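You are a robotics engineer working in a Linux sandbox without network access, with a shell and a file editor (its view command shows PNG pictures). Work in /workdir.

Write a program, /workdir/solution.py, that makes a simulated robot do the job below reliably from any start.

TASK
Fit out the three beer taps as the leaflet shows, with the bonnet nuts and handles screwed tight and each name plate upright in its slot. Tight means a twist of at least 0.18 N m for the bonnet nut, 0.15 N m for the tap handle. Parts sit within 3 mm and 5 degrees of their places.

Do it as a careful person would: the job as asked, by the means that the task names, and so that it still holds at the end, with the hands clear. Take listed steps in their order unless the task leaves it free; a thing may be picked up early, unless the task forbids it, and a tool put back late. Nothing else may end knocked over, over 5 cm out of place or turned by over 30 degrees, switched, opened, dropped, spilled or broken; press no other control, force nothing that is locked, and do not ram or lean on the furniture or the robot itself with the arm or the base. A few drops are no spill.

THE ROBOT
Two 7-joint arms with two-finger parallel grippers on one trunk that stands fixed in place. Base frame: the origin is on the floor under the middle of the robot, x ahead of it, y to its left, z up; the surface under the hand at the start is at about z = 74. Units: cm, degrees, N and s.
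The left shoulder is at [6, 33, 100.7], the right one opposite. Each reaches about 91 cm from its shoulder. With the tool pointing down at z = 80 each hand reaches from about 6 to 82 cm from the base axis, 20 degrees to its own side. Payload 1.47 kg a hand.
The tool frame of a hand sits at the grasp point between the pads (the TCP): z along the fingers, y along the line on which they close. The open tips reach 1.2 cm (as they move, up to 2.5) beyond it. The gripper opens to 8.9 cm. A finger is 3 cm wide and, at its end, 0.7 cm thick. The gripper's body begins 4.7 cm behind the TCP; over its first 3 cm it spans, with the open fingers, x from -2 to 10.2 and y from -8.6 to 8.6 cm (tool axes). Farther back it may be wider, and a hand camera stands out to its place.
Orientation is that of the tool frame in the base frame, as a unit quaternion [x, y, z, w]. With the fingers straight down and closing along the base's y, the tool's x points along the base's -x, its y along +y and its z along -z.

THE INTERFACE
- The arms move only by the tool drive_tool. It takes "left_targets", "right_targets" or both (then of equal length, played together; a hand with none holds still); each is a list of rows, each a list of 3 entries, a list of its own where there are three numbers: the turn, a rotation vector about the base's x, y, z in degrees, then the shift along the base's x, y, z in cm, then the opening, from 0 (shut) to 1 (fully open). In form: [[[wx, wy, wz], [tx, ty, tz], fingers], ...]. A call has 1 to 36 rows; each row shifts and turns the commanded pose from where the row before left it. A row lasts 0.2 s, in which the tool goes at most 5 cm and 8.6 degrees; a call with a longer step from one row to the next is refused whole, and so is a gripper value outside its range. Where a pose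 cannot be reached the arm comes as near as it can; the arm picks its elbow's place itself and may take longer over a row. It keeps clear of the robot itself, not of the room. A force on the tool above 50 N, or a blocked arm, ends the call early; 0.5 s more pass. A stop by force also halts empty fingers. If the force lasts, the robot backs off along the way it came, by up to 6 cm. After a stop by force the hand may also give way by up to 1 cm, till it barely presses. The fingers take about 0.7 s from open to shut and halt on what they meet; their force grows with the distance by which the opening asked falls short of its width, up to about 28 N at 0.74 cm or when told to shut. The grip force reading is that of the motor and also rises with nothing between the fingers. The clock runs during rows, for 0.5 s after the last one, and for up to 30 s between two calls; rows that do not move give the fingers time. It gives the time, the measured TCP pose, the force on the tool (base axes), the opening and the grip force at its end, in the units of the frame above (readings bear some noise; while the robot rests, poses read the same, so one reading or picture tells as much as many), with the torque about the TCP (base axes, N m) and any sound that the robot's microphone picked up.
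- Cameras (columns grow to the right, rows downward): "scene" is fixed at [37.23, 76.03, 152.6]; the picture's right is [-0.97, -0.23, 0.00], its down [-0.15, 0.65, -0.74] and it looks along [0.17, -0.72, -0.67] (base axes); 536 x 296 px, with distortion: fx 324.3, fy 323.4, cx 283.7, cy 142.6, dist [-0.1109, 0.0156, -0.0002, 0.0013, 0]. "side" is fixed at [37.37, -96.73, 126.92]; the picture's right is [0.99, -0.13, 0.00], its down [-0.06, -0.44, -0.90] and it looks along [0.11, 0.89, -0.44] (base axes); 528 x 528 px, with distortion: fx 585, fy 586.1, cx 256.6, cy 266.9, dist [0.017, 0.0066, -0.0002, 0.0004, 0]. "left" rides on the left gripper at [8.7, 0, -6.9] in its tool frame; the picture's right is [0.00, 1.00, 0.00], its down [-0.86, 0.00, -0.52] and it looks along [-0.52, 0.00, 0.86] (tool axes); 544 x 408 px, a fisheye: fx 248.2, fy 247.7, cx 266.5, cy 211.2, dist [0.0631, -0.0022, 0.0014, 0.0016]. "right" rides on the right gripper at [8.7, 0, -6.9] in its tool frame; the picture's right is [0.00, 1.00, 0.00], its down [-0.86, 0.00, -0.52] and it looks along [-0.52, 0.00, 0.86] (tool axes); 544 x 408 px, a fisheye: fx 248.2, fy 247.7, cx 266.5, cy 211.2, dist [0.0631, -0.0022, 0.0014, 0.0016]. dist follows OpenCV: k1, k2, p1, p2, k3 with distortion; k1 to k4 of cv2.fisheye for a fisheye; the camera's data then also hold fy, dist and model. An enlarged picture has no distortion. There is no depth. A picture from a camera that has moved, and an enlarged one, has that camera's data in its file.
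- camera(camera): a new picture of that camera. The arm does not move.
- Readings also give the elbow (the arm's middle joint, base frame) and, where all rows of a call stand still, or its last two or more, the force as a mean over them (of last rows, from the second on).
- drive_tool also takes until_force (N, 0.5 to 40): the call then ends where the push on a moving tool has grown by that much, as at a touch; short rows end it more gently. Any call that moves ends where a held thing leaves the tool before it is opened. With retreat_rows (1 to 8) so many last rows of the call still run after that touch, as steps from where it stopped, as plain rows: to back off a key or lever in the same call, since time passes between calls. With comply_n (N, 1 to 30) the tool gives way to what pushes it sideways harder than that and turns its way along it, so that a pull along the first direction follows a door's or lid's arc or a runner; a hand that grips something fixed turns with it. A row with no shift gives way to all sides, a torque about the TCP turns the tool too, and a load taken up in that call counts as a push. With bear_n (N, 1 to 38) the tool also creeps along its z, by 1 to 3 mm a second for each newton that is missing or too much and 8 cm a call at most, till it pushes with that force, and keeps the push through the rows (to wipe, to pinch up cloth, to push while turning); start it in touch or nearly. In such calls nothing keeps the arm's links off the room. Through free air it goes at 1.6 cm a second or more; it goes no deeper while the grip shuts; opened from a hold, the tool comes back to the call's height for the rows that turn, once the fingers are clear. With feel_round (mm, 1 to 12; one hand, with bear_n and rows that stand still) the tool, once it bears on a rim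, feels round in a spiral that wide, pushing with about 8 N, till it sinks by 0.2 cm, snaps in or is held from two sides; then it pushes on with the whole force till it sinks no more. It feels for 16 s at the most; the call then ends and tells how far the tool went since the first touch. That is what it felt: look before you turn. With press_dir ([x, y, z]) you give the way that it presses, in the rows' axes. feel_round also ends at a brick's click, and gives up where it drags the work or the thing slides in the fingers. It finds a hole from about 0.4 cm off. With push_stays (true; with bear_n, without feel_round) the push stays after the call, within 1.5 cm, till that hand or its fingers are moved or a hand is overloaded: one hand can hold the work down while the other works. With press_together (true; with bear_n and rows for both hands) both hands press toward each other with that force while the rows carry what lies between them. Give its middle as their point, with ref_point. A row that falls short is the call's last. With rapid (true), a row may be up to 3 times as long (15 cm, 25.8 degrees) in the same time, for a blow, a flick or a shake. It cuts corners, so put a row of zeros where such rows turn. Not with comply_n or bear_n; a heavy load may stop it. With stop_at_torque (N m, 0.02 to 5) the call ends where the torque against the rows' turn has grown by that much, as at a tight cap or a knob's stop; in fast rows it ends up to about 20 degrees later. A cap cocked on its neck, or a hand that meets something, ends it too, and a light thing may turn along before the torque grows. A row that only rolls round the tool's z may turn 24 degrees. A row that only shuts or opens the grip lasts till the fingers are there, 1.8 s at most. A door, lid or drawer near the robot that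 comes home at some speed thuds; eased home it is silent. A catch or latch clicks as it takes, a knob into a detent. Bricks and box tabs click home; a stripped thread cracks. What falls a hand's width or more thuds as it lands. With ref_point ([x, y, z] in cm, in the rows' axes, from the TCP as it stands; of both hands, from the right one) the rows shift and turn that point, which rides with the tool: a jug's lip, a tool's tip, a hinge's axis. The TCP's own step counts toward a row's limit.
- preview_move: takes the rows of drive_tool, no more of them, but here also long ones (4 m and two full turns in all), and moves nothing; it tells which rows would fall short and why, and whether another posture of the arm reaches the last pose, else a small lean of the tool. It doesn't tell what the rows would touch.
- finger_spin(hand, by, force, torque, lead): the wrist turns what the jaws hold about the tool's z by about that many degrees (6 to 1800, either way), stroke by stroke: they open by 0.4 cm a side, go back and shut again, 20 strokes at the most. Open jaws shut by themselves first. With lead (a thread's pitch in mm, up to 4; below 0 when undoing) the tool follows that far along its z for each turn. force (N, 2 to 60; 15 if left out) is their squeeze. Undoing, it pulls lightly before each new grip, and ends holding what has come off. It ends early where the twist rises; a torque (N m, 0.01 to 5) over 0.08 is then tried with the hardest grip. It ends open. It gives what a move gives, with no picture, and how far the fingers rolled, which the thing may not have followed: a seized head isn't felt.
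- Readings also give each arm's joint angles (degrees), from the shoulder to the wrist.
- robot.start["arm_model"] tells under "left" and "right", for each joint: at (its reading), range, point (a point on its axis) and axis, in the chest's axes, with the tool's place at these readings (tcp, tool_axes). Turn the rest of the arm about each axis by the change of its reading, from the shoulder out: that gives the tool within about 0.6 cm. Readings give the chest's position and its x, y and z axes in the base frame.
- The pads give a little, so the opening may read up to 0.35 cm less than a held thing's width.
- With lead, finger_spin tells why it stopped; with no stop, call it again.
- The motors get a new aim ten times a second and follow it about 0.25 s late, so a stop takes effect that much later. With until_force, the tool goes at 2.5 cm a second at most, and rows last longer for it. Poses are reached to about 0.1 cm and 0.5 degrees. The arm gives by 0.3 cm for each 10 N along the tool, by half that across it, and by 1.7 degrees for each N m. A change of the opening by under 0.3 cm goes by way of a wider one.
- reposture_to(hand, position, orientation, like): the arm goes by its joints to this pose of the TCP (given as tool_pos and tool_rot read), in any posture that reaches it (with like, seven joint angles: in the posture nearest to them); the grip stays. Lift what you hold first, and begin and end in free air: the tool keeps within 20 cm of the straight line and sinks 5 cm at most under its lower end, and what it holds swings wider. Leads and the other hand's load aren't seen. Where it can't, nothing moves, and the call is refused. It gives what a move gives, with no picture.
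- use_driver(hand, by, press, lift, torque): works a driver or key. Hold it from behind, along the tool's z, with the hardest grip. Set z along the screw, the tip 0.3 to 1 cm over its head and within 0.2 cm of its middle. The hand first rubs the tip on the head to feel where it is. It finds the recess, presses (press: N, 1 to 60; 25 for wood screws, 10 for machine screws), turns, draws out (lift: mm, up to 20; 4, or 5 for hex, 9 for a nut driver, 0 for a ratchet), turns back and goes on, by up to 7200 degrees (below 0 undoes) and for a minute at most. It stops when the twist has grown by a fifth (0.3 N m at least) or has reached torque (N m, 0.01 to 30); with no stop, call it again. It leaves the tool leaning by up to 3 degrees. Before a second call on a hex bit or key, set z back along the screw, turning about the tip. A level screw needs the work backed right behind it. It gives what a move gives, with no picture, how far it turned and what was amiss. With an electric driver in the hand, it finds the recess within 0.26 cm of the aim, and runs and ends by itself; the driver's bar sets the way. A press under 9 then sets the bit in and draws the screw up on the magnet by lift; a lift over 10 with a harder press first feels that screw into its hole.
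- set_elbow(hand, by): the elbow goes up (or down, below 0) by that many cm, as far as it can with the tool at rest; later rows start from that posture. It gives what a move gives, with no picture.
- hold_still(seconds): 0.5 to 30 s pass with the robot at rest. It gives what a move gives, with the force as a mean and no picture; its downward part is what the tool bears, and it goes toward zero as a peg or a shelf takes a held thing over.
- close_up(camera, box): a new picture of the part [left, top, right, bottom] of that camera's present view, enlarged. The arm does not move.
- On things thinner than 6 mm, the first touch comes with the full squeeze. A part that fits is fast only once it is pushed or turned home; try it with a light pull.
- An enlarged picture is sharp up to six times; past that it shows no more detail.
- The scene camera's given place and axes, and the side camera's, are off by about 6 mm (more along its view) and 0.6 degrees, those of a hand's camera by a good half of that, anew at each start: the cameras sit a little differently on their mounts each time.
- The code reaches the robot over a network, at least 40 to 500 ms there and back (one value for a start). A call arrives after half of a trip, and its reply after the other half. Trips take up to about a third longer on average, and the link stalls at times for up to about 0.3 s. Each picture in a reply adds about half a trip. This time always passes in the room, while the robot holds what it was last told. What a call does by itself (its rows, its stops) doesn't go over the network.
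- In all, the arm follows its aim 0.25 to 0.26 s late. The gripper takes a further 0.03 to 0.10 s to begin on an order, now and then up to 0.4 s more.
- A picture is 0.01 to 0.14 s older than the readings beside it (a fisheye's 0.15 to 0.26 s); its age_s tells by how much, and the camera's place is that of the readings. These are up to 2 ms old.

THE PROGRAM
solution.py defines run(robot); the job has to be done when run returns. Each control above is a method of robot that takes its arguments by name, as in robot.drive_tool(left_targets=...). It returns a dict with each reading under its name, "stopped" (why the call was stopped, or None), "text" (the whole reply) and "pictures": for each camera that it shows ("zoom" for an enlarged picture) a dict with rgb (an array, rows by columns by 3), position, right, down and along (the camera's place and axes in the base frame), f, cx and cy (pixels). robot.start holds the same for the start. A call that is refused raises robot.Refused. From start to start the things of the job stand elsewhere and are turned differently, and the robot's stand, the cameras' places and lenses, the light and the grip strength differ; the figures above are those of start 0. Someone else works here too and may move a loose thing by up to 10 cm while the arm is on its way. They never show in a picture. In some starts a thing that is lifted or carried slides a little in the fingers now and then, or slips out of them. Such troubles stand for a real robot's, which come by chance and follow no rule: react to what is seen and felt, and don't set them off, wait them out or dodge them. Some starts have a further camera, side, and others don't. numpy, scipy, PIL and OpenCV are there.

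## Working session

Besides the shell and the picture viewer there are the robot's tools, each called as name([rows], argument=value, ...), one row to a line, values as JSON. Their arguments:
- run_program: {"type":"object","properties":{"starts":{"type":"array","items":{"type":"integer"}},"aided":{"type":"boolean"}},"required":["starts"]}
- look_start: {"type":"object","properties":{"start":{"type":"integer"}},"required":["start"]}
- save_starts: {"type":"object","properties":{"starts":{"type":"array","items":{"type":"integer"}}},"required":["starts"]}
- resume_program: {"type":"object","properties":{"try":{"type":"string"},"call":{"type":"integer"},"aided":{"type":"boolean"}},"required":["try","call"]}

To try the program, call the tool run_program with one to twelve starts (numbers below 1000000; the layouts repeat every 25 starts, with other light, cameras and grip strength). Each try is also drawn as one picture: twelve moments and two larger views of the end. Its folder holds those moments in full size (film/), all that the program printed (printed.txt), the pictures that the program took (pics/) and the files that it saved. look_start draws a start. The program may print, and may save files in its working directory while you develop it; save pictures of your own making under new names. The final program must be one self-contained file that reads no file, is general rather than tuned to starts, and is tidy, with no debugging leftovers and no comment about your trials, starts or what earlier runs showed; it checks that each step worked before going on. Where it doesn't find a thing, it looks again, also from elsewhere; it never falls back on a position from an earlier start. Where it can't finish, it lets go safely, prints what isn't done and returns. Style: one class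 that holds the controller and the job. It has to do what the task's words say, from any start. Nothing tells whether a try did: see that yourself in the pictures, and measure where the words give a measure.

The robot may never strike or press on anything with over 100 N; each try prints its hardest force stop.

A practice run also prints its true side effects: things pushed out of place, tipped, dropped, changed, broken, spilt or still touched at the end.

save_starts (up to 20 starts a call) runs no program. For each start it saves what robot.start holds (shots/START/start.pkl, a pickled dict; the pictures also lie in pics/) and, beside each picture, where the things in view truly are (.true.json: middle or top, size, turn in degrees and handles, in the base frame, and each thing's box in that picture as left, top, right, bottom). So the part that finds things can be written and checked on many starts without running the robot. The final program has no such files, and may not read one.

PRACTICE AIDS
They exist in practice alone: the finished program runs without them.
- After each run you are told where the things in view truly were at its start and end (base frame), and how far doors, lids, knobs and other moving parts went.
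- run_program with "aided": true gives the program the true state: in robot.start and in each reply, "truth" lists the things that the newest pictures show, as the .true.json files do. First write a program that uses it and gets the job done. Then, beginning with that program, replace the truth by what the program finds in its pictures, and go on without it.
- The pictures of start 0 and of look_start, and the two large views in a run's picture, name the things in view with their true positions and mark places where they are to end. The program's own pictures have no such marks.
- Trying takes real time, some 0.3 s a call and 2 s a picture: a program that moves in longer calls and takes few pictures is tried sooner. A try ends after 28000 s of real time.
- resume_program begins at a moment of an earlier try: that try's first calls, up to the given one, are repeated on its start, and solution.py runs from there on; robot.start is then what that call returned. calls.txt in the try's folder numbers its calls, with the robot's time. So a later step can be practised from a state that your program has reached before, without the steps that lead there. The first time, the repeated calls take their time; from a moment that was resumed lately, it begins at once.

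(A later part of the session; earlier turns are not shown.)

```bash
cd /workdir && cut -c1-260 runs/020_start4/log.txt | sed -n 1,200p
```

```text
   #1 t8.2 cpu0.3 drive_ r rows36 {} rel[ 33.98 -46.79 106.82] z[-0.  0. -1.] op8.87 F[0.6, -0.1, -1.1] M[-0.03, 0.0, -0.04] j[-21 -32  -4 130  -2  83  79]  []
   #2 t10.6 cpu0.0 drive_ r rows8 {} rel[ 33.78 -51.9  105.9 ] z[-0.  0. -1.] op8.87 F[-0.4, 0.1, 0.1] M[0.02, 0.02, 0.0] j[-33 -28  -1 128   0  80 116]  []
   #3 t15.0 cpu0.1 drive_ l rows18 {} rel[ 36.08  46.78 103.18] z[ 0.28 -0.31 -0.91] op8.9 F[-0.3, -0.1, 0.5] M[0.02, 0.01, 0.03] j[ -7 -37 -27 139   9  69 -94]  []
   #5 t18.3 cpu0.1 drive_ l rows10 {} rel[ 66.23  41.89 105.59] z[ 0.31 -0.   -0.95] op8.9 F[-0.3, 0.2, 0.6] M[0.02, 0.01, -0.01] j[ -2  12  -9  94   6  57 -13]  []
   #7 t21.4 cpu0.1 drive_ l rows9 {} rel[ 67.87  15.07 105.98] z[ 0.24 -0.12 -0.96] op8.9 F[0.6, -0.6, -0.8] M[0.03, 0.03, 0.0] j[13 21  3 79  2 64 -4]  []
   #9 t25.7 cpu0.1 drive_ l rows15 {} rel[ 42.21  15.86 103.73] z[-0.04 -0.31 -0.95] op8.9 F[-0.6, -0.5, 0.0] M[0.01, 0.03, -0.03] j[  12  -18    3  126   21   71 -113]  []
   #11 t29.4 cpu0.3 drive_ l rows11 {} rel[ 34.05  52.15 106.18] z[-0. -0. -1.] op8.9 F[-0.5, 0.4, -0.3] M[0.02, -0.03, -0.03] j[ -12  -29  -17  127   -8   81 -116]  []
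   #12 t36.1 cpu0.1 drive_ r rows29 {} rel[ 36.19 -46.71 103.26] z[ 0.28  0.31 -0.91] op8.87 F[-0.2, -0.5, 0.8] M[-0.01, 0.04, 0.02] j[ 19 -50 -45 139 -11  70 -75]  []
   #14 t39.4 cpu0.1 drive_ r rows10 {} rel[ 65.98 -41.73 105.56] z[ 0.32  0.01 -0.95] op8.87 F[-0.3, -0.1, -0.7] M[0.02, 0.03, -0.04] j[ 27  14 -41  95  16  57 -19]  []
   #16 t42.3 cpu0.1 drive_ r rows8 {} rel[ 67.64 -15.19 106.1 ] z[ 0.24  0.12 -0.96] op8.87 F[0.3, -0.2, -0.1] M[0.0, -0.04, 0.01] j[ 41  24 -33  79  18  66 -14]  []
   #18 t46.6 cpu0.1 drive_ r rows15 {} rel[ 42.3  -15.76 103.9 ] z[-0.04  0.32 -0.95] op8.87 F[0.1, 0.2, 0.1] M[0.01, 0.01, 0.01] j[  48  -21  -28  126    9   68 -103]  []
   #20 t51.8 cpu2.5 drive_ r rows7 {} rel[-14.25  -9.24  21.29] z[ 0.47  0.38 -0.8 ] op8.87 F[0.1, 0.6, 0.6] M[0.01, 0.02, -0.02] j[  58  -10  -28  145   14    7 -124]  []
   #23 t58.2 cpu0.2 drive_ r rows19 {} rel[-4.87 -5.17 27.18] z[ 0.21  0.01 -0.98] op8.87 F[-0.3, 0.0, 0.2] M[-0.02, -0.03, -0.02] j[ 49  18 -23  91   2  61  19]  []
   #26 t63.8 cpu0.0 drive_ r rows15 {} rel[ -8.22 -13.72  26.  ] z[ 0.29  0.28 -0.92] op8.87 F[-0.1, -0.3, 0.2] M[0.01, 0.0, -0.04] j[ 49  -2 -29 121  14  40 102]  []
   #29 t69.0 cpu0.1 drive_ r rows13 {} rel[-30.38 -53.17  32.24] z[ 0.  0. -1.] op8.87 F[1.5, 0.9, 0.0] M[-0.02, 0.01, 0.03] j[ 24 -40 -42 126 -25  87  82]  []
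   #30 t72.5 cpu0.1 drive_ l rows13 {} rel[-14.62   8.9   21.34] z[ 0.47 -0.38 -0.8 ] op8.9 F[-1.1, -1.1, 0.3] M[0.03, 0.02, 0.04] j[  34  -10   -4  146   31    9 -139]  []
   #33 t78.9 cpu0.1 drive_ l rows19 {} rel[-4.84  5.34 27.32] z[ 0.21 -0.01 -0.98] op8.9 F[-0.7, -0.1, 0.6] M[-0.01, -0.03, 0.0] j[23 15  6 94 -8 60 23]  []
   #36 t84.6 cpu0.1 drive_ l rows15 {} rel[-8.1  13.84 25.97] z[ 0.29 -0.28 -0.92] op8.9 F[-0.4, -0.4, -0.4] M[-0.02, -0.03, -0.02] j[ 19  -2  -2 122  16  40  98]  []
#38 t85.8 ===== rail None
   #39 t111.8 cpu23.4 drive_ l rows7 {} rel[-17.46   3.89   9.38] z[ 0. -0. -1.] op6.79 F[-0.1, 1.3, 0.6] M[0.0, 0.0, 0.03] j[ 29  16   5 121  -2  43 129]  []
#40 t111.8 seen rail  0.97 moved [-0.12 -0.17  0.01] [-0.05 -0.   -0.42] true [-0.12 -0.08 -0.01]
   #41 t114.5 cpu0.4 drive_ l rows5 {'until_force': 6} rel[-17.68   3.91   6.8 ] z[-0. -0. -1.] op6.79 F[0.1, 0.2, -0.5] M[0.02, 0.01, 0.03] j[ 29  19   5 122  -2  40 129]  []
   #42 t116.9 cpu0.0 drive_ l rows8 {'until_force': 6} rel[-17.65   3.85   2.98] z[-0.    0.01 -1.  ] op6.79 F[-0.3, 0.2, -0.5] M[-0.01, 0.0, -0.02] j[ 30  24   4 122  -3  35 129]  []
   #43 t118.1 cpu0.0 drive_ l rows2 {'until_force': 6} rel[-17.52   3.87   2.51] z[ 0.   -0.01 -1.  ] op6.79 F[-0.6, -0.1, 0.0] M[0.03, -0.03, -0.02] j[ 30  24   5 122  -3  33 129]  []
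   #44 t119.0 cpu0.0 drive_ l rows1 {'until_force': 6} rel[-17.64   3.92   2.25] z[ 0.  0. -1.] op6.79 F[-0.8, -0.3, 0.0] M[-0.02, 0.04, -0.02] j[ 30  24   4 122  -4  33 130]  []
   #45 t120.0 cpu0.0 drive_ l rows1 {'until_force': 6} rel[-17.57   3.75   2.51] z[ 0.  0. -1.] op6.79 F[-0.2, 0.1, 0.5] M[-0.02, -0.03, 0.02] j[ 30  24   4 122  -4  34 130]  []
   #46 t121.7 cpu0.0 drive_ l rows1 {} rel[-17.61   3.76   2.52] z[-0.  0. -1.] op5.45 F[-0.5, 0.4, 1.0] M[0.33, 0.14, 0.1] j[ 30  24   4 122  -3  34 129]  []
   #47 t124.1 cpu0.0 drive_ l rows4 {'until_force': 12} rel[-17.67   3.83   6.52] z[-0.  0. -1.] op5.45 F[0.5, -0.6, -2.3] M[0.0, -0.02, -0.05] j[ 30  19   5 121  -3  40 128]  []
   #48 t127.8 cpu0.3 drive_ l rows13 {} rel[ 0.1  -0.11 14.61] z[ 0.01 -0.   -1.  ] op5.45 F[0.5, -0.7, -1.8] M[0.01, 0.0, 0.0] j[ 27  45   3  66  -2  69 120]  []
#49 t127.8 seen rail held 0.74 moved [ 0.05 -0.05 -0.02] [0.01 0.12 0.19] true [-0.11  0.03 -0.1 ]
   #50 t129.3 cpu0.1 drive_ l rows1 {'until_force': 6} rel[ 0.01 -0.06 14.65] z[ 0.  0. -1.] op5.45 F[0.6, -1.2, -1.5] M[-0.03, 0.0, -0.03] j[ 27  45   3  65  -2  70 120]  []
   #51 t130.3 cpu0.0 drive_ l rows1 {'until_force': 6} rel[-0.17 -0.06 14.78] z[ 0.    0.01 -1.  ] op5.45 F[-0.2, -0.1, -2.4] M[0.02, 0.0, -0.01] j[ 27  45   2  65  -2  70 120]  []
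   #52 t131.5 cpu0.0 drive_ l rows1 {'until_force': 6} rel[-0.08  0.01 14.8 ] z[ 0.01  0.   -1.  ] op5.45 F[-0.8, -0.7, -1.9] M[0.02, -0.02, -0.01] j[ 27  44   2  66  -2  69 120]  []
   #53 t150.1 cpu0.0 drive_ l rows30 {'bear_n': 12, 'feel_round': 3, 'press_dir': [0, 0, -1]} rel[-0.05 -0.32 12.14] z[ 0.  0. -1.] op5.45 F[-8.3, 3.0, 10.6] M[-0.16, 0.18, 0.27] j[ 28  46   1  67  -1  67 119]  ['the left tool went since the first touch: [-0.0
#53 t150.1 put rail [ 0.01 -0.29 -0.37] [-8.3, 3.0, 10.6] None
   #54 t152.1 cpu0.0 drive_ l rows1 {} rel[-0.05 -0.32 12.13] z[ 0.  0. -1.] op6.86 F[0.3, 0.0, 0.4] M[0.0, 0.04, 0.0] j[ 28  46   1  67  -1  67 119]  []
   #55 t153.7 cpu0.0 drive_ l rows4 {} rel[ 0.05 -0.14 16.59] z[ 0.  0. -1.] op6.86 F[-0.1, 0.3, -1.1] M[0.03, 0.0, 0.01] j[ 28  45   1  62  -1  73 119]  []
#55 t153.7 ===== plate green
   #56 t158.1 cpu0.3 drive_ l rows16 {} rel[-31.01  50.82  31.98] z[-0.    0.01 -1.  ] op6.86 F[0.4, -0.3, 0.0] M[-0.02, -0.03, -0.03] j[  0 -32 -26 128 -14  82  70]  []
   #57 t161.8 cpu0.1 drive_ r rows14 {} rel[ -7.57 -27.12  12.36] z[ 0.  0. -1.] op7.38 F[-0.2, -0.5, 0.1] M[0.01, -0.04, -0.04] j[ 54  24 -51 114  24  52  -9]  []
#58 t161.8 seen plate  1.00 moved [-0.37 -0.04 -0.02] [-0.    0.03  0.56] true [ 0.13 -0.01  0.02]
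   #59 t164.4 cpu0.2 drive_ r rows6 {'until_force': 6} rel[ -7.84 -27.03   9.29] z[ 0.   -0.01 -1.  ] op7.38 F[-1.0, -0.8, 0.5] M[0.06, -0.04, 0.0] j[ 54  27 -49 116  27  49 -11]  []
   #60 t166.8 cpu0.0 drive_ r rows8 {'until_force': 6} rel[ -7.85 -27.01   5.53] z[ 0.  0. -1.] op7.38 F[0.3, -0.4, -0.7] M[-0.02, 0.0, 0.02] j[ 50  31 -45 117  32  44 -14]  []
   #61 t168.0 cpu0.0 drive_ r rows2 {'until_force': 6} rel[ -7.87 -27.03   5.03] z[ 0.  0. -1.] op7.38 F[0.6, -0.6, -0.2] M[-0.01, 0.0, 0.0] j[ 50  32 -44 117  32  44 -15]  []
   #62 t169.7 cpu0.0 drive_ r rows1 {} rel[ -7.86 -27.03   5.05] z[ 0.  0. -1.] op5.96 F[0.0, 0.4, -0.1] M[0.05, 0.03, 0.02] j[ 50  32 -44 117  32  44 -15]  []
   #63 t172.1 cpu0.0 drive_ r rows4 {'until_force': 12} rel[ -7.89 -27.03   9.06] z[ 0.  0. -1.] op5.96 F[-0.6, 0.3, -0.5] M[0.01, -0.01, -0.01] j[ 52  27 -48 116  27  48 -12]  []
   #64 t176.1 cpu0.2 drive_ r rows15 {} rel[ 0.16  0.1  17.09] z[-0. -0. -1.] op5.96 F[0.5, 0.6, 0.4] M[0.02, -0.03, -0.02] j[ 49  54 -39  54  31  81  18]  []
#65 t176.1 seen plate held 0.99 moved [ 0.04  0.08 -0.01] [-0.06 -0.17 -0.18] true [ 0.07 -0.03 -0.03]
   #66 t177.7 cpu0.1 drive_ r rows1 {'until_force': 6} rel[-0.04 -0.1  17.08] z[-0.    0.01 -1.  ] op5.96 F[0.2, 0.4, -0.1] M[-0.01, -0.01, 0.03] j[ 50  53 -39  56  31  80  17]  []
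   #67 t196.7 cpu0.0 drive_ r rows30 {'bear_n': 8, 'feel_round': 3, 'press_dir': [0, 0, -1]} rel[-0.32 -0.14 14.45] z[ 0.03  0.   -1.  ] op5.96 F[5.1, 2.1, 6.5] M[-0.12, -0.11, 0.12] j[ 52  51 -37  64  29  72  17]  ['the right tool went since the first touch: 
#67 t196.7 put plate [-0.29 -0.06 -0.01] [5.1, 2.1, 6.5] None
   #68 t198.3 cpu0.0 drive_ r rows1 {} rel[-0.31 -0.14 14.44] z[ 0.03  0.   -1.  ] op7.4 F[-0.2, 0.0, -0.3] M[0.02, 0.01, 0.01] j[ 52  51 -37  64  29  72  17]  []
   #69 t199.9 cpu0.0 drive_ r rows4 {} rel[-0.68 -0.34 18.78] z[ 0.01  0.01 -1.  ] op7.4 F[-0.8, -0.4, -0.1] M[-0.01, 0.0, 0.04] j[ 50  49 -37  60  28  78  18]  []
#69 t199.9 ===== plate blue
   #70 t204.1 cpu0.3 drive_ r rows16 {} rel[ -2.56 -31.8   11.88] z[-0. -0. -1.] op7.4 F[0.0, -0.2, -0.2] M[0.0, -0.02, -0.02] j[ 39  32 -43 102  26  56 -14]  []
#71 t204.1 seen plate  1.00 moved [-0.27 -0.01 -0.02] [-0.    0.02  0.22] true [ 0.03 -0.04  0.02]
   #72 t206.6 cpu0.3 drive_ r rows5 {'until_force': 6} rel[ -2.66 -32.11   9.7 ] z[-0. -0. -1.] op7.4 F[0.0, -0.4, -0.5] M[0.0, 0.02, 0.02] j[ 39  34 -43 104  28  54 -16]  []
   #73 t209.2 cpu0.0 drive_ r rows9 {'until_force': 6} rel[ -2.73 -32.17   5.32] z[ 0.01 -0.   -1.  ] op7.4 F[-0.3, 0.3, 0.2] M[-0.01, 0.0, 0.02] j[ 37  38 -40 105  31  48 -18]  []
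   #74 t210.2 cpu0.0 drive_ r rows1 {'until_force': 6} rel[ -2.81 -31.91   5.03] z[-0. -0. -1.] op7.4 F[-0.2, -0.3, -0.5] M[0.01, 0.02, -0.02] j[ 37  38 -39 105  31  49 -19]  []
   #75 t211.2 cpu0.0 drive_ r rows1 {'until_force': 6} rel[ -2.84 -32.05   4.97] z[ 0.01  0.01 -1.  ] op7.4 F[-0.3, 0.0, -0.5] M[-0.03, -0.02, 0.02] j[ 37  38 -39 106  32  48 -19]  []
   #76 t212.9 cpu0.0 drive_ r rows1 {} rel[ -2.76 -32.05   5.02] z[ 0.01  0.01 -1.  ] op6.0 F[0.3, -0.6, -0.3] M[0.01, -0.01, -0.01] j[ 36  38 -39 105  32  48 -19]  []
   #77 t215.3 cpu0.0 drive_ r rows4 {'until_force': 12} rel[ -2.73 -31.97   9.07] z[ 0.01  0.01 -1.  ] op6.0 F[0.0, -0.4, 0.0] M[-0.01, -0.02, 0.0] j[ 38  34 -42 105  28  52 -16]  []
   #78 t218.9 cpu0.3 drive_ r rows13 {} rel[ -0.09 -10.16  16.75] z[ 0.    0.01 -1.  ] op6.0 F[0.2, 0.3, -1.1] M[-0.01, 0.01, -0.04] j[ 49  42 -40  77  27  70   7]  []
#79 t218.9 seen plate held 0.99 moved [-0.11  0.06 -0.03] [-0.14 -0.38 -0.04] true [ 0.12 -0.07  0.07]
   #80 t220.5 cpu0.1 drive_ r rows1 {'until_force': 6} rel[  0.14 -10.12  17.1 ] z[-0.01  0.01 -1.  ] op6.0 F[0.0, -0.2, 0.3] M[0.0, -0.01, 0.02] j[ 48  42 -40  75  27  72   8]  []
   #81 t221.5 cpu0.0 drive_ r rows1 {'until_force': 6} rel[-0.02 -9.99 17.07] z[ 0.  0. -1.] op6.0 F[0.5, 0.6, 0.3] M[0.03, -0.02, 0.0] j[ 49  42 -40  76  27  71   8]  []
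   #82 t222.5 cpu0.0 drive_ r rows1 {'until_force': 6} rel[  0.11 -10.    17.08] z[ 0.    0.01 -1.  ] op6.0 F[0.0, 0.7, -0.6] M[0.01, 0.0, -0.02] j[ 49  42 -40  76  27  71   7]  []
   #83 t228.3 cpu0.0 drive_ r rows30 {'bear_n': 8, 'feel_round': 3, 'press_dir': [0, 0, -1]} rel[-0.09 -9.97 14.43] z[ 0.    0.01 -1.  ] op6.0 F[0.5, -0.5, 0.3] M[-0.04, -0.01, -0.05] j[ 49  42 -38  79  28  67   7] stopped in row 26 (right hand): it sank and b
#83 t228.3 put plate [-0.18  0.11  0.01] [0.5, -0.5, 0.3] stopped in row 26 (right hand): it sank and bears again, or is held from two sides; the commanded pose is now the measured one
   #84 t229.5 cpu0.0 drive_ r rows1 {} rel[-0.1  -9.96 14.42] z[ 0.    0.01 -1.  ] op7.4 F[-0.6, -0.4, 0.7] M[0.01, 0.04, -0.01] j[ 49  42 -38  79  28  67   7]  []
   #85 t231.1 cpu0.0 drive_ r rows4 {} rel[  0.03 -10.02  19.37] z[ 0.    0.01 -1.  ] op7.4 F[0.2, 0.1, 0.0] M[0.0, -0.02, 0.0] j[ 48  40 -39  74  25  74   9]  []
#85 t231.1 ===== plate red
   #86 t235.0 cpu0.3 drive_ r rows14 {} rel[ -0.19 -36.73  11.98] z[ 0.26  0.   -0.97] op7.4 F[0.5, 0.7, -0.1] M[0.0, 0.0, -0.01] j[ 37  28 -43 112  33  36 -25]  []
#87 t235.0 seen plate  1.00 moved [ 0.28 -0.53 -0.01] [-0.01  0.03 -0.25] true [-0.02 -0.02  0.01]
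   #88 t237.7 cpu0.3 drive_ r rows6 {'until_force': 6} rel[  0.86 -36.82   9.85] z[ 0.26 -0.   -0.97] op7.4 F[-0.4, 1.0, -0.8] M[0.0, -0.03, 0.03] j[ 34  31 -40 111  36  34 -27]  []
   #89 t240.4 cpu0.0 drive_ r rows9 {'until_force': 6} rel[  1.91 -36.98   5.79] z[ 0.26  0.   -0.97] op7.4 F[-0.8, 1.0, 0.5] M[0.0, 0.01, 0.01] j[ 30  37 -35 108  40  31 -30]  []
   #90 t241.3 cpu0.0 drive_ r rows1 {'until_force': 6} rel[  1.98 -37.07   5.34] z[ 0.26 -0.   -0.97] op7.4 F[0.2, 0.4, -0.3] M[-0.02, -0.01, -0.01] j[ 29  38 -34 108  41  30 -30]  []
   #91 t243.2 cpu0.0 drive_ r rows1 {} rel[  1.98 -37.03   5.34] z[ 0.26 -0.01 -0.97] op5.97 F[0.0, -1.3, 0.5] M[0.02, 0.04, -0.04] j[ 30  38 -35 108  40  30 -30]  []
   #92 t245.6 cpu0.0 drive_ r rows4 {'until_force': 12} rel[  1.88 -36.96   9.4 ] z[ 0.26 -0.01 -0.97] op5.97 F[-0.1, 0.1, -0.3] M[-0.05, 0.04, -0.03] j[ 32  33 -38 108  36  34 -26]  []
   #93 t251.2 cpu0.6 drive_ r rows21 {} rel[-0.19  9.74 17.23] z[ 0.26  0.   -0.97] op5.97 F[-0.7, 0.3, 0.3] M[0.03, 0.0, 0.01] j[ 58  54 -36  57  22  64  30]  []
#94 t251.2 seen plate held 0.94 moved [-0.04  0.09 -0.01] [ 0.28 -0.24  0.21] true [ 0.01 -0.07  0.04]
   #95 t252.8 cpu0.1 drive_ r rows1 {'until_force': 6} rel[-0.26 10.   17.36] z[ 0.26 -0.   -0.97] op5.97 F[0.0, -0.5, 0.3] M[0.02, 0.0, 0.04] j[ 57  55 -36  55  21  65  30]  []
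   #96 t271.8 cpu0.0 drive_ r rows30 {'bear_n': 8, 'feel_round': 3, 'press_dir': [0, 0, -1]} rel[-0.46  9.84 14.74] z[ 0.28 -0.01 -0.96] op5.97 F[6.0, 1.0, 7.9] M[-0.2, -0.18, 0.2] j[ 59  54 -34  62  20  58  32]  ['the right tool went since the first touch: [-
#96 t271.8 put plate [-0.2  -0.09 -0.03] [6.0, 1.0, 7.9] None
   #97 t273.4 cpu0.0 drive_ r rows1 {} rel[-0.45  9.84 14.73] z[ 0.28 -0.01 -0.96] op7.41 F[-0.1, -0.4, 0.3] M[0.0, 0.0, 0.04] j[ 59  54 -34  62  19  58  32]  []
   #98 t275.0 cpu0.0 drive_ r rows4 {} rel[-2.19  9.82 18.64] z[ 0.27 -0.01 -0.96] op7.41 F[0.1, 0.4, 0.5] M[-0.01, 0.01, 0.03] j[ 61  49 -35  63  18  62  33]  []
#98 t275.0 ===== washer red
   #99 t280.1 cpu0.7 drive_ r rows18 {} rel[-30.64 -53.01  32.17] z[-0. -0. -1.] op7.41 F[0.4, 0.2, 0.1] M[0.01, -0.02, -0.05] j[ 42 -53 -48 125 -37  96   5]  []
   #100 t282.7 cpu0.0 drive_ l rows9 {} rel[-19.01  32.88   9.61] z[-0.  0. -1.] op3.07 F[-0.5, 0.7, 0.3] M[0.0, 0.0, -0.05] j[ 17  -1 -18 142  -1  39  59]  []
#101 t282.7 seen washer  1.00 moved [ 0.16 -0.2   0.01] [-0.01  0.    0.  ] true [-0.1   0.05 -0.01]
   #102 t285.1 cpu0.1 drive_ l rows5 {'until_force': 6} rel[-18.79  32.96   7.3 ] z[-0.  0. -1.] op3.07 F[0.0, -0.7, -0.8] M[0.0, 0.02, 0.0] j[ 17   3 -18 143   2  35  58]  []
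   #103 t287.6 cpu0.0 drive_ l rows9 {'until_force': 6} rel[-18.91  32.73   3.07] z[-0.  0. -1.] op3.07 F[0.1, 0.0, -1.1] M[0.01, -0.03, -0.03] j[ 16  10 -16 144   6  27  54]  []
   #104 t288.9 cpu0.0 drive_ l rows1 {'until_force': 6} rel[-18.91  32.81   2.78] z[ 0.01 -0.01 -1.  ] op3.07 F[0.2, -0.3, -0.4] M[-0.01, 0.02, 0.03] j[ 16  10 -16 144   8  26  53]  []
   #105 t289.9 cpu0.0 drive_ l rows1 {'until_force': 6} rel[-18.81  32.8    2.61] z[-0.  0. -1.] op3.07 F[0.1, -0.3, 1.6] M[-0.04, 0.01, 0.03] j[ 16  11 -16 144   6  26  54]  []
   #106 t291.1 cpu0.0 drive_ l rows1 {} rel[-18.8   32.8    2.64] z[-0.  0. -1.] op1.64 F[0.5, 0.1, 1.0] M[-0.03, -0.01, -0.04] j[ 16  11 -16 144   6  26  54]  []
   #107 t293.5 cpu0.0 drive_ l rows4 {'until_force': 12} rel[-18.74  32.81   6.61] z[-0.  0. -1.] op1.64 F[-0.1, 0.0, -0.6] M[0.02, 0.03, -0.02] j[ 17   4 -18 143   2  34  58]  []
   #108 t297.4 cpu0.4 drive_ l rows14 {} rel[-7.91  9.98 16.72] z[-0.  0. -1.] op1.64 F[-0.4, -0.4, 1.2] M[0.02, 0.0, -0.04] j[ 30  20  -8 102   3  59  81]  []
#109 t297.4 seen washer held 0.92 moved [-0.03 -0.16 -0.14] [ 1.41 -0.87 -0.01] true [0.03 0.15 0.12]
   #110 t298.9 cpu0.1 drive_ l rows1 {'until_force': 6} rel[-7.82 10.18 16.75] z[-0.02 -0.02 -1.  ] op1.64 F[0.3, -0.5, 0.4] M[0.01, 0.02, -0.02] j[ 30  20  -8 102   5  60  80]  []
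   #111 t306.5 cpu0.0 drive_ l rows30 {'bear_n': 8, 'feel_round': 3, 'press_dir': [0, 0, -1]} rel[-7.91  9.96 11.41] z[-0.01 -0.02 -1.  ] op1.64 F[0.5, 0.4, 1.2] M[0.0, 0.04, 0.01] j[ 30  23  -7 106   5  51  79] stopped in row 30 (left hand): it sank and bears
#111 t306.5 put washer [-0.08 -0.27 -0.12] [0.5, 0.4, 1.2] stopped in row 30 (left hand): it sank and bears again, or is held from two sides; the commanded pose is now the measured one
   #112 t307.7 cpu0.0 drive_ l rows1 {} rel[-7.91  9.96 11.4 ] z[-0.01 -0.02 -1.  ] op3.02 F[-0.4, -0.3, 0.4] M[-0.03, -0.02, -0.01] j[ 30  23  -7 106   5  51  79]  []
   #113 t309.4 cpu0.0 drive_ l rows4 {} rel[-7.86 10.03 16.37] z[-0.01 -0.02 -1.  ] op3.02 F[-0.1, -0.2, 0.6] M[0.02, 0.0, -0.01] j[ 30  20  -8 103   4  58  80]  []
#113 t309.4 ===== washer green
   #114 t313.4 cpu0.6 drive_ l rows13 {} rel[-18.19  29.2    9.55] z[-0.  0. -1.] op3.02 F[-0.5, 0.1, -0.2] M[-0.01, -0.01, 0.01] j[ 18   1 -14 140   0  39  34]  []
#115 t313.4 seen washer  1.00 moved [-0.19 -0.04  0.01] [-0.01  0.01  0.  ] true [-0.05 -0.02 -0.01]
   #116 t315.8 cpu0.2 drive_ l rows5 {'until_force': 6} rel[-18.27  28.97   7.31] z[-0.   -0.01 -1.  ] op3.02 F[0.5, 0.3, 0.1] M[0.0, -0.01, -0.01] j[ 18   4 -14 141   2  35  32]  []
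   #117 t318.4 cpu0.0 drive_ l rows9 {'until_force': 6} rel[-18.21  29.12   3.29] z[ 0.  0. -1.] op3.02 F[0.1, 0.6, 0.8] M[0.05, 0.0, 0.01] j[ 18  10 -13 142   5  27  31]  []
   #118 t319.5 cpu0.0 drive_ l rows2 {'until_force': 6} rel[-18.25  28.98   2.6 ] z[ 0.  0. -1.] op3.02 F[-0.8, -0.2, -0.3] M[0.04, -0.01, 0.0] j[ 18  11 -13 143   5  26  30]  []
   #119 t320.5 cpu0.0 drive_ l rows1 {'until_force': 6} rel[-18.32  29.11   2.69] z[-0.   -0.01 -1.  ] op3.02 F[1.1, 0.7, 0.4] M[-0.02, 0.01, 0.01] j[ 17  11 -13 142   6  27  29]  []
   #120 t321.7 cpu0.0 drive_ l rows1 {} rel[-18.3   29.15   2.69] z[-0.   -0.01 -1.  ] op1.68 F[0.4, 0.8, 0.3] M[0.01, 0.02, 0.03] j[ 17  11 -13 142   6  27  29]  []
   #121 t324.1 cpu0.0 drive_ l rows4 {'until_force': 12} rel[-18.3   29.1    6.69] z[-0.   -0.01 -1.  ] op1.68 F[0.2, 0.1, -0.5] M[-0.01, -0.03, 0.0] j[ 18   5 -14 142   3  34  32]  []
   #122 t328.3 cpu0.5 drive_ l rows15 {} rel[-7.9  -0.24 16.68] z[-0.   -0.01 -1.  ] op1.68 F[-0.1, 0.2, 0.3] M[0.02, 0.01, -0.01] j[34 28 -3 89  2 63 61]  []
#123 t328.3 seen washer held 0.89 moved [-0.13 -0.12 -0.1 ] [ 0.79 -1.5   0.  ] true [0.09 0.12 0.1 ]
   #124 t330.1 cpu0.1 drive_ l rows1 {'until_force': 6} rel[-7.7   0.24 16.7 ] z[-0.03 -0.02 -1.  ] op1.68 F[-0.3, -0.1, 0.3] M[0.01, -0.01, -0.02] j[33 29 -3 88  3 64 60]  []
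   #125 t331.1 cpu0.0 drive_ l rows1 {'until_force': 6} rel[-7.69  0.25 16.83] z[-0.03 -0.02 -1.  ] op1.68 F[0.1, 0.0, 0.4] M[0.02, 0.0, -0.01] j[33 29 -3 88  3 64 60]  []
   #126 t332.0 cpu0.0 drive_ l rows1 {'until_force': 6} rel[-7.8   0.09 16.82] z[-0.03 -0.02 -1.  ] op1.68 F[-0.8, 1.0, 0.1] M[0.0, -0.02, 0.01] j[33 29 -2 88  3 64 60]  []
   #127 t342.0 cpu0.0 drive_ l rows30 {'bear_n': 8, 'feel_round': 3, 'press_dir': [0, 0, -1]} rel[-7.96  0.05 11.49] z[-0.01 -0.03 -1.  ] op1.63 F[0.2, -0.6, 0.3] M[0.01, -0.01, -0.02] j[34 31 -2 93  4 55 60] stopped in row 30 (left hand): it sank and bears ag
#127 t342.0 put washer [-0.26 -0.1  -0.09] [0.2, -0.6, 0.3] stopped in row 30 (left hand): it sank and bears again, or is held from two sides; the commanded pose is now the measured one
   #128 t343.1 cpu0.0 drive_ l rows1 {} rel[-7.97  0.06 11.48] z[-0.01 -0.03 -1.  ] op3.07 F[0.2, 0.1, -0.6] M[0.01, 0.01, 0.02] j[34 31 -2 93  4 55 60]  []
   #129 t344.7 cpu0.0 drive_ l rows4 {} rel[-7.98  0.07 16.48] z[-0.01 -0.03 -1.  ] op3.02 F[0.0, -0.2, 0.1] M[0.0, -0.01, -0.04] j[34 28 -2 90  3 62 60]  []
#129 t344.7 ===== washer blue
   #130 t354.2 cpu3.9 drive_ l rows24 {} rel[-10.65  19.29   7.92] z[ 0.61 -0.35 -0.71] op3.02 F[0.2, 0.8, 0.3] M[0.02, -0.03, -0.02] j[ 43  13 -27 137 133  19  40]  []
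#131 t354.2 seen washer  1.00 moved [ 0.16 -0.02 -0.01] [0.01 0.   0.  ] true [-0.3   0.06  0.01]
#131 t354.2 SETBACK no way to take the washer
#131 t354.2 Traceback (most recent call last):
  File "/workdir/devjob.py", line 55, in go
    try: body(j) if body else j.work()
                              ~~~~~~^^
  File "/workdir/job.py", line 1334, in work
    self.fit_part(kind, tap)
    ~~~~~~~~~~~~~^^^^^^^^^^^
  File "/workdir/devjob.py", line 48, in fit_part
    try: return TapFitter.fit_part(s,kind,tap)
                ~~~~~~~~~~~~~~~~~~^^^^^^^^^^^^
  File "/workdir/job.py", line 1322, in fit_part
    raise self.Setback("no way to take the %s" % kind)
job.TapFitter.Setback: no way to take the washer
```

```bash
cd /workdir && grep -n "=====\|seen\|put " runs/020_start11/log.txt | cut -c1-170 | head -50; awk '/===== nut red/{f=1} f' runs/020_start11/log.txt | cut -c1-300 | sed -n 14,75p
```

```text
19:#38 t91.1 ===== rail None
22:#41 t121.6 seen rail  0.62 moved [-0.22  0.24  0.11] [ 0.16  0.01 -0.48] true [ 0.05  0.   -0.11]
29:#48 t136.6 seen rail held 0.56 moved [ 0.03 -0.01 -0.  ] [ 0.2   0.01 -0.05] true [-0.04 -0.02 -0.15]
34:#52 t147.7 put rail [ 0.   -0.06  0.07] [1.2, -0.7, -1.4] stopped in row 28 (right hand): it sank and bears again, or is held from two sides; the commanded pose is now
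37:#54 t150.7 ===== plate green
39:#56 t155.2 seen plate  0.96 moved [-0.22 -0.02  0.  ] [-0.    0.01  0.7 ] true [ 0.05 -0.04 -0.  ]
46:#63 t170.4 seen plate held 0.98 moved [-0.04  0.04 -0.  ] [ 0.18  0.26 -0.03] true [ 0.03 -0.03 -0.12]
51:#67 t193.5 put plate [-0.14  0.13  0.09] [-1.3, -2.0, 7.4] None
54:#69 t196.9 ===== plate blue
56:#71 t201.3 seen plate  0.95 moved [-0.24 -0.03  0.02] [0.   0.   0.97] true [ 0.07 -0.03 -0.02]
63:#78 t215.9 seen plate held 0.93 moved [0.06 0.05 0.03] [-0.19 -0.94 -0.66] true [-0.   -0.11 -0.05]
68:#82 t238.9 put plate [-0.01  0.16  0.06] [-1.7, -2.0, 7.0] None
71:#84 t242.3 ===== plate red
73:#86 t246.5 seen plate  0.99 moved [ 0.32 -0.   -0.02] [0.   0.04 0.17] true [ 0.01 -0.06  0.02]
80:#93 t263.5 seen plate held 0.96 moved [-0.01  0.02  0.05] [-0.16  0.12  0.02] true [ 0.06 -0.01 -0.05]
84:#96 t280.4 put plate [-0.21 -0.16  0.08] [0.1, 0.6, 1.0] stopped in row 30 (right hand): it sank and bears again, or is held from two sides; the commanded pose is now 
87:#98 t283.4 ===== washer red
90:#101 t291.2 seen washer  1.00 moved [ 0.11 -0.23  0.01] [-0.01 -0.   -0.  ] true [ 0.03  0.07 -0.01]
97:#108 t306.6 seen washer held 0.90 moved [ 0.   -0.07 -0.12] [ 1.29  0.04 -0.  ] true [-0.01  0.09  0.09]
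100:#110 t319.4 put washer [-0.05 -0.13 -0.05] [0.6, -1.9, 1.7] stopped in row 30 (left hand): it sank and bears again, or is held from two sides; the commanded pose is n
103:#112 t322.4 ===== washer green
105:#114 t327.5 seen washer  1.00 moved [ 0.12 -0.02  0.01] [-0.01  0.   -0.  ] true [ 0.01  0.05 -0.01]
112:#121 t342.8 seen washer held 0.98 moved [-0.01 -0.2  -0.16] [-2.38  0.02 -0.02] true [-0.06  0.23  0.13]
117:#125 t354.1 put washer [ 0.06 -0.13 -0.15] [0.5, -0.1, -0.9] stopped in row 30 (left hand): it sank and bears again, or is held from two sides; the commanded pose is 
120:#127 t357.1 ===== washer blue
122:#129 t362.6 seen washer  1.00 moved [ 0.14 -0.11  0.  ] [-0. -0. -0.] true [-0.   -0.05 -0.  ]
129:#136 t378.0 seen washer held 0.98 moved [-0.27  0.01 -0.22] [-0.06  2.85  0.02] true [ 0.31 -0.05  0.14]
134:#140 t390.3 put washer [-0.26 -0.08 -0.22] [0.0, -0.1, 1.0] stopped in row 30 (left hand): it sank and bears again, or is held from two sides; the commanded pose is n
137:#142 t393.4 ===== nut red
140:#145 t402.5 seen nut  0.83 moved [0.2  0.01 0.02] [ 0. -0. -0.] true [ 0.03  0.03 -0.02]
147:#152 t417.6 seen nut held 0.90 moved [0.01 0.01 0.16] [-0.01  0.39  0.  ] true [-0.03  0.01 -0.24]
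152:#156 t442.4 put nut [ 0.04 -0.02  0.11] [7.4, 5.9, 0.2] None
1158:#2099 t3141.0 ===== nut green
1160:#2101 t3145.5 seen nut  0.83 moved [ 0.06 -0.01  0.02] [ 0.   -0.01 -0.  ] true [-0.03 -0.16 -0.02]
   #155 t421.7 cpu0.0 drive_ r rows1 {'until_force': 6} rel[-8.07  9.92 16.68] z[ 0.02 -0.   -1.  ] op2.62 F[0.2, 0.1, 0.1] M[-0.03, -0.02, 0.0] j[ 52  45 -18  63  13  73  36]  []
   #156 t442.4 cpu0.0 drive_ r rows30 {'bear_n': 8, 'feel_round': 3, 'press_dir': [0, 0, -1]} rel[-7.99  9.95 11.44] z[ 0.03 -0.   -1.  ] op2.62 F[7.4, 5.9, 0.2] M[-0.08, -0.03, -0.02] j[ 52  47 -16  69  12  64  37]  ['the right tool went since the first touch: [-0.02, 0.0, -0.11]']
#156 t442.4 put nut [ 0.04 -0.02  0.11] [7.4, 5.9, 0.2] None
   #157 t444.1 cpu0.0 drive_ r rows1 {} rel[-8.    9.96 11.42] z[ 0.03 -0.   -1.  ] op4.05 F[0.1, 1.1, -0.2] M[-0.01, -0.02, -0.01] j[ 52  47 -16  69  12  64  37]  []
   #158 t445.8 cpu0.0 drive_ r rows4 {} rel[-8.21  9.73 16.3 ] z[ 0.02 -0.01 -1.  ] op4.05 F[-0.6, 0.0, -0.5] M[-0.02, -0.03, -0.02] j[ 51  44 -16  65  11  71  37]  []
   #159 t447.4 cpu0.1 drive_ r rows3 {} rel[-7.94  9.94 15.5 ] z[ 0.    0.01 -1.  ] op3.7 F[-0.7, -0.9, -0.2] M[-0.02, -0.03, 0.0] j[ 50  46 -15  63  12  72  36]  []
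   #160 t448.5 cpu0.0 drive_ r rows1 {} rel[-7.96  9.95 15.5 ] z[ 0.    0.01 -1.  ] op3.7 F[0.1, 0.2, -0.4] M[0.01, -0.01, -0.01] j[ 50  46 -15  63  12  72  36]  []
   #161 t451.2 cpu0.0 drive_ r rows9 {} rel[-8.   10.04 15.55] z[ 0.    0.01 -1.  ] op3.7 F[0.6, 0.1, 0.9] M[0.01, 0.02, -0.01] j[  30   46   19   64  -14   72 -149]  []
   #162 t453.9 cpu0.0 drive_ r rows9 {'until_force': 6} rel[-7.79  9.94 11.56] z[-0.  0. -1.] op3.7 F[-1.0, -0.1, -0.7] M[0.03, 0.0, -0.01] j[  30   49   18   66  -15   68 -148]  []
   #163 t455.2 cpu0.0 drive_ r rows1 {} rel[-7.83  9.97 11.6 ] z[-0.  0. -1.] op2.73 F[-0.2, 0.9, 0.0] M[0.08, 0.02, 0.02] j[  30   49   19   66  -15   68 -149]  []
   #164 t456.3 cpu0.0 drive_ r rows1 {} rel[-7.83  9.96 11.6 ] z[-0.  0. -1.] op2.73 F[0.2, 2.6, 2.3] M[0.01, 0.01, 0.0] j[  30   49   19   66  -15   67 -148]  []
   #165 t460.0 cpu0.0 drive_ r rows14 {'stop_at_torque': 0.1} rel[-7.9   9.97 11.45] z[ 0.01  0.   -1.  ] op2.73 F[0.1, 3.1, 3.5] M[0.07, 0.08, 0.02] j[ 61  52 -35  66  29  70 140]  []
#165 t460.0 stroke 310 False [ 0.02 -0.01 -0.1 ] [0.1, 3.1, 3.5] [0.07, 0.08, 0.02] 10.8 [ 61.4  52.3 -35.2  65.9  29.1  69.7 140.5]
   #166 t461.3 cpu0.0 drive_ r rows1 {} rel[-7.94  9.82 11.46] z[ 0.01  0.   -1.  ] op3.65 F[0.4, -0.3, 0.3] M[0.01, 0.01, 0.0] j[ 62  52 -35  66  29  70 140]  []
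   #167 t465.0 cpu0.0 drive_ r rows14 {} rel[-7.89  9.9  11.37] z[ 0.01  0.   -1.  ] op3.65 F[-0.3, 0.1, 0.2] M[0.01, -0.02, 0.04] j[  30   48   18   67  -14   66 -141]  []
   #168 t466.3 cpu0.0 drive_ r rows1 {} rel[-7.89  9.95 11.4 ] z[ 0.01  0.   -1.  ] op2.74 F[-0.1, 1.9, 0.1] M[0.04, -0.01, -0.02] j[  30   48   18   67  -14   66 -141]  []
   #169 t467.4 cpu0.0 drive_ r rows1 {} rel[-7.89  9.95 11.4 ] z[ 0.01  0.   -1.  ] op2.74 F[-0.8, 2.0, 2.7] M[0.05, 0.01, 0.02] j[  30   48   18   67  -14   66 -141]  []
   #170 t471.1 cpu0.0 drive_ r rows14 {'stop_at_torque': 0.1} rel[-7.88  9.95 11.25] z[ 0.01  0.   -1.  ] op2.74 F[-0.8, 2.9, 0.4] M[0.04, 0.0, 0.05] j[ 62  52 -35  66  29  69 141]  []
#170 t471.1 stroke 612 False [ 0.04 -0.03 -0.3 ] [-0.8, 2.9, 0.4] [0.04, 0.0, 0.05] 10.5 [ 61.5  52.1 -34.8  66.5  28.6  69.  140.8]
   #171 t472.4 cpu0.0 drive_ r rows1 {} rel[-7.85  9.81 11.21] z[ 0.01  0.   -1.  ] op3.69 F[0.0, -0.2, 0.6] M[-0.01, 0.0, -0.01] j[ 62  52 -35  67  29  69 141]  []
   #172 t476.1 cpu0.0 drive_ r rows14 {} rel[-7.86  9.88 11.22] z[ 0.01  0.   -1.  ] op3.69 F[-0.7, -0.7, -0.5] M[-0.03, 0.01, -0.01] j[  31   48   16   67  -14   66 -141]  []
   #173 t477.2 cpu0.0 drive_ r rows1 {'until_force': 6} rel[-7.91  9.89 11.35] z[ 0.  0. -1.] op3.69 F[-0.3, 0.3, -0.2] M[-0.02, -0.01, -0.03] j[  31   48   17   67  -13   66 -141]  []
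   #174 t478.5 cpu0.0 drive_ r rows1 {} rel[-7.94  9.94 11.32] z[-0. -0. -1.] op2.72 F[0.4, -0.4, -0.2] M[-0.02, 0.02, 0.03] j[  31   49   16   66  -14   67 -141]  []
   #175 t479.6 cpu0.0 drive_ r rows1 {} rel[-7.94  9.94 11.32] z[ 0. -0. -1.] op2.72 F[1.0, 0.2, 2.3] M[-0.09, 0.01, 0.02] j[  31   49   16   66  -14   67 -141]  []
   #176 t483.4 cpu0.0 drive_ r rows14 {'stop_at_torque': 0.1} rel[-7.9   9.95 11.19] z[-0.   -0.01 -1.  ] op2.72 F[1.0, -2.6, 0.5] M[-0.04, 0.07, 0.06] j[ 61  53 -36  64  30  71 141]  []
#176 t483.4 stroke 914 False [ 0.02 -0.03 -0.36] [1.0, -2.6, 0.5] [-0.04, 0.07, 0.06] 10.9 [ 61.4  53.4 -36.   64.5  29.7  71.1 141.1]
   #177 t484.7 cpu0.0 drive_ r rows1 {} rel[-7.85 10.07 11.19] z[-0.   -0.01 -1.  ] op3.76 F[-0.6, 0.3, -0.6] M[0.03, 0.03, 0.01] j[ 61  54 -36  64  30  71 141]  []
   #178 t488.6 cpu0.0 drive_ r rows14 {} rel[-7.93  9.98 11.23] z[ 0.   -0.01 -1.  ] op3.76 F[0.4, -1.2, -1.0] M[0.03, 0.03, -0.01] j[  31   49   17   66  -14   67 -141]  []
   #179 t489.9 cpu0.0 drive_ r rows1 {} rel[-7.92  9.96 11.22] z[ 0.   -0.01 -1.  ] op2.69 F[0.3, -0.2, 0.6] M[-0.04, 0.0, 0.0] j[  31   49   17   66  -14   68 -141]  []
   #180 t491.0 cpu0.0 drive_ r rows1 {} rel[-7.92  9.96 11.22] z[ 0.   -0.01 -1.  ] op2.69 F[2.1, 0.1, 1.9] M[-0.05, -0.03, 0.02] j[  31   49   17   66  -14   67 -141]  []
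   #181 t494.7 cpu0.0 drive_ r rows14 {'stop_at_torque': 0.1} rel[-7.88  9.98 11.08] z[-0.   -0.01 -1.  ] op2.69 F[0.3, 0.7, -0.5] M[0.02, 0.0, 0.0] j[ 61  53 -35  65  29  70 141]  []
#181 t494.7 stroke 1216 False [ 0.04 -0.   -0.47] [0.3, 0.7, -0.5] [0.02, 0.0, 0.0] 10.2 [ 61.2  53.2 -35.4  64.8  29.2  70.5 140.7]
   #182 t496.0 cpu0.0 drive_ r rows1 {} rel[-7.88  9.98 11.09] z[ 0. -0. -1.] op3.71 F[-0.3, 0.7, -0.4] M[-0.03, -0.02, 0.01] j[ 61  53 -35  65  29  70 141]  []
   #183 t499.8 cpu0.0 drive_ r rows14 {} rel[-7.96  9.87 11.14] z[-0.   -0.01 -1.  ] op3.71 F[-0.9, 0.6, 0.1] M[-0.03, -0.03, 0.01] j[  30   49   18   66  -14   67 -140]  []
   #184 t501.1 cpu0.0 drive_ r rows1 {} rel[-7.93  9.98 11.13] z[-0.   -0.01 -1.  ] op2.62 F[-0.9, -0.5, 0.9] M[-0.01, -0.01, 0.04] j[  31   49   17   66  -14   68 -141]  []
   #185 t502.2 cpu0.0 drive_ r rows1 {} rel[-7.93  9.98 11.13] z[-0.   -0.01 -1.  ] op2.62 F[-0.2, -2.2, 1.8] M[-0.07, 0.01, -0.02] j[  31   49   18   66  -14   68 -141]  []
   #186 t505.9 cpu0.0 drive_ r rows14 {'stop_at_torque': 0.1} rel[-7.88  9.92 11.03] z[ 0. -0. -1.] op2.62 F[2.7, -0.3, 1.1] M[0.03, 0.01, -0.01] j[ 61  53 -35  66  29  70 141]  []
#186 t505.9 stroke 1518 False [ 0.04 -0.06 -0.52] [2.7, -0.3, 1.1] [0.03, 0.01, -0.01] 8.9 [ 61.3  52.8 -35.   65.6  28.9  69.8 140.9]
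   #187 t507.2 cpu0.0 drive_ r rows1 {} rel[-7.97  9.97 10.94] z[ 0. -0. -1.] op3.74 F[-0.1, -0.7, -0.2] M[-0.01, 0.02, -0.01] j[ 61  53 -35  65  29  70 141]  []
   #188 t510.9 cpu0.0 drive_ r rows14 {} rel[-7.96  9.94 10.9 ] z[ 0. -0. -1.] op3.74 F[0.6, -0.5, 0.1] M[0.02, -0.04, 0.04] j[  30   49   18   66  -15   67 -140]  []
   #189 t512.0 cpu0.0 drive_ r rows1 {'until_force': 6} rel[-7.81 10.04 11.1 ] z[ 0.   -0.01 -1.  ] op3.74 F[-0.8, -0.1, 0.1] M[-0.02, 0.01, 0.02] j[  30   49   18   65  -15   68 -140]  []
   #190 t513.3 cpu0.0 drive_ r rows1 {} rel[-7.8   9.96 11.05] z[ 0.  0. -1.] op2.64 F[1.0, -0.7, 0.1] M[-0.06, -0.02, -0.01] j[  30   49   18   66  -15   67 -141]  []
   #191 t514.4 cpu0.0 drive_ r rows1 {} rel[-7.8   9.96 11.05] z[ 0.  0. -1.] op2.64 F[2.9, -1.7, 1.2] M[-0.07, -0.01, 0.01] j[  30   49   18   67  -15   66 -140]  []
   #192 t518.0 cpu0.0 drive_ r rows14 {'stop_at_torque': 0.1} rel[-7.86 10.02 10.93] z[ 0. -0. -1.] op2.64 F[2.0, 0.0, 0.1] M[-0.03, -0.03, 0.05] j[ 62  54 -37  65  31  70 140]  []
#192 t518.0 stroke 1820 False [ 0.06  0.04 -0.62] [2.0, 0.0, 0.1] [-0.03, -0.03, 0.05] 8.3 [ 62.3  53.5 -37.1  65.4  30.8  70.2 140.1]
   #193 t519.4 cpu0.0 drive_ r rows1 {} rel[-7.96 10.02 10.95] z[ 0. -0. -1.] op3.7 F[0.9, 0.0, -0.7] M[0.01, -0.01, 0.0] j[ 62  53 -37  66  31  70 140]  []
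   #194 t523.1 cpu0.0 drive_ r rows14 {} rel[-7.95 10.02 10.95] z[ 0. -0. -1.] op3.7 F[-0.2, -0.4, -0.9] M[-0.04, -0.02, 0.02] j[  31   49   16   67  -14   66 -141]  []
   #195 t524.3 cpu0.0 drive_ r rows1 {} rel[-7.94  9.96 11.  ] z[ 0. -0. -1.] op2.63 F[0.2, 0.1, 1.2] M[-0.05, -0.03, -0.01] j[  31   49   16   67  -14   66 -141]  []
   #196 t525.5 cpu0.0 drive_ r rows1 {} rel[-7.94  9.96 11.  ] z[ 0. -0. -1.] op2.63 F[-1.2, -0.1, 2.0] M[-0.03, -0.03, -0.01] j[  31   49   16   67  -14   66 -141]  []
   #197 t529.1 cpu0.0 drive_ r rows14 {'stop_at_torque': 0.1} rel[-7.89  9.92 10.85] z[ 0. -0. -1.] op2.63 F[0.7, -0.3, 0.9] M[0.03, -0.05, 0.07] j[ 62  53 -36  66  30  70 141]  []
#197 t529.1 stroke 2122 False [ 0.03 -0.06 -0.7 ] [0.7, -0.3, 0.9] [0.03, -0.05, 0.07] 8.1 [ 62.   53.4 -36.4  65.5  30.3  70.1 140.8]
   #198 t530.4 cpu0.0 drive_ r rows1 {} rel[-7.89  9.92 10.84] z[ 0. -0. -1.] op3.73 F[0.1, -0.2, 1.0] M[0.01, -0.05, -0.03] j[ 62  53 -36  66  30  70 141]  []
   #199 t534.1 cpu0.0 drive_ r rows14 {} rel[-7.92 10.11 10.79] z[ 0. -0. -1.] op3.73 F[0.3, 0.1, 1.0] M[-0.01, -0.01, -0.03] j[  31   49   16   66  -13   66 -141]  []
   #200 t535.2 cpu0.0 drive_ r rows1 {'until_force': 6} rel[-7.91  9.84 10.88] z[-0.01 -0.   -1.  ] op3.73 F[-0.1, 0.1, -0.5] M[0.0, -0.02, -0.03] j[  31   49   16   66  -13   67 -141]  []
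   #201 t536.5 cpu0.0 drive_ r rows1 {} rel[-7.92  9.93 10.91] z[-0.01  0.   -1.  ] op2.65 F[-0.8, 2.4, 0.2] M[0.08, 0.0, -0.05] j[  31   49   16   66  -13   67 -141]  []
   #202 t537.6 cpu0.0 drive_ r rows1 {} rel[-7.92  9.93 10.9 ] z[-0.  0. -1.] op2.65 F[0.6, 2.1, 1.5] M[0.07, 0.03, -0.01] j[  31   49   16   66  -13   67 -141]  []
   #203 t539.2 cpu0.0 drive_ r rows14 {'stop_at_torque': 0.1} rel[-7.65  9.77 10.84] z[-0.01  0.   -1.  ] op2.73 F[1.0, -0.9, 0.2] M[-0.02, -0.05, 0.03] j[ 35  49   9  66  -7  66 -95] stopped in row 4 (right hand): the torque grew by the amount asked; the commanded pose is now the measured one ['sto
#203 t539.2 stroke 2171 True [ 0.27 -0.21 -0.71] [1.0, -0.9, 0.2] [-0.02, -0.05, 0.03] 9.6 [ 35.2  48.6   8.8  65.7  -6.7  66.5 -95.1]
   #204 t540.5 cpu0.0 drive_ r rows1 {} rel[-7.85  9.91 10.89] z[-0.01  0.   -1.  ] op3.67 F[-0.3, -0.1, 0.2] M[-0.01, -0.02, 0.02] j[ 35  48   9  66  -7  66 -95]  []
   #205 t541.8 cpu0.0 drive_ r rows1 {} rel[-7.84  9.92 10.88] z[-0.01  0.   -1.  ] op2.7 F[-0.7, -0.6, 0.8] M[-0.02, 0.04, 0.02] j[ 35  48   9  66  -7  66 -95]  []
   #206 t545.6 cpu0.0 drive_ r rows25 {'stop_at_torque': 0.26} rel[-7.85  9.91 10.88] z[-0.01  0.   -1.  ] op2.7 F[-0.5, -0.6, 1.8] M[0.12, -0.12, -0.09] j[ 37  48   7  66  -5  66 -82] stopped in row 8 (right hand): the torque grew by the amount asked; the commanded pose is now the measured one ['st
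#209 t549.8 tighten 2184 0.06333333333333334 [-1.1, -1.3, 1.4] None
```

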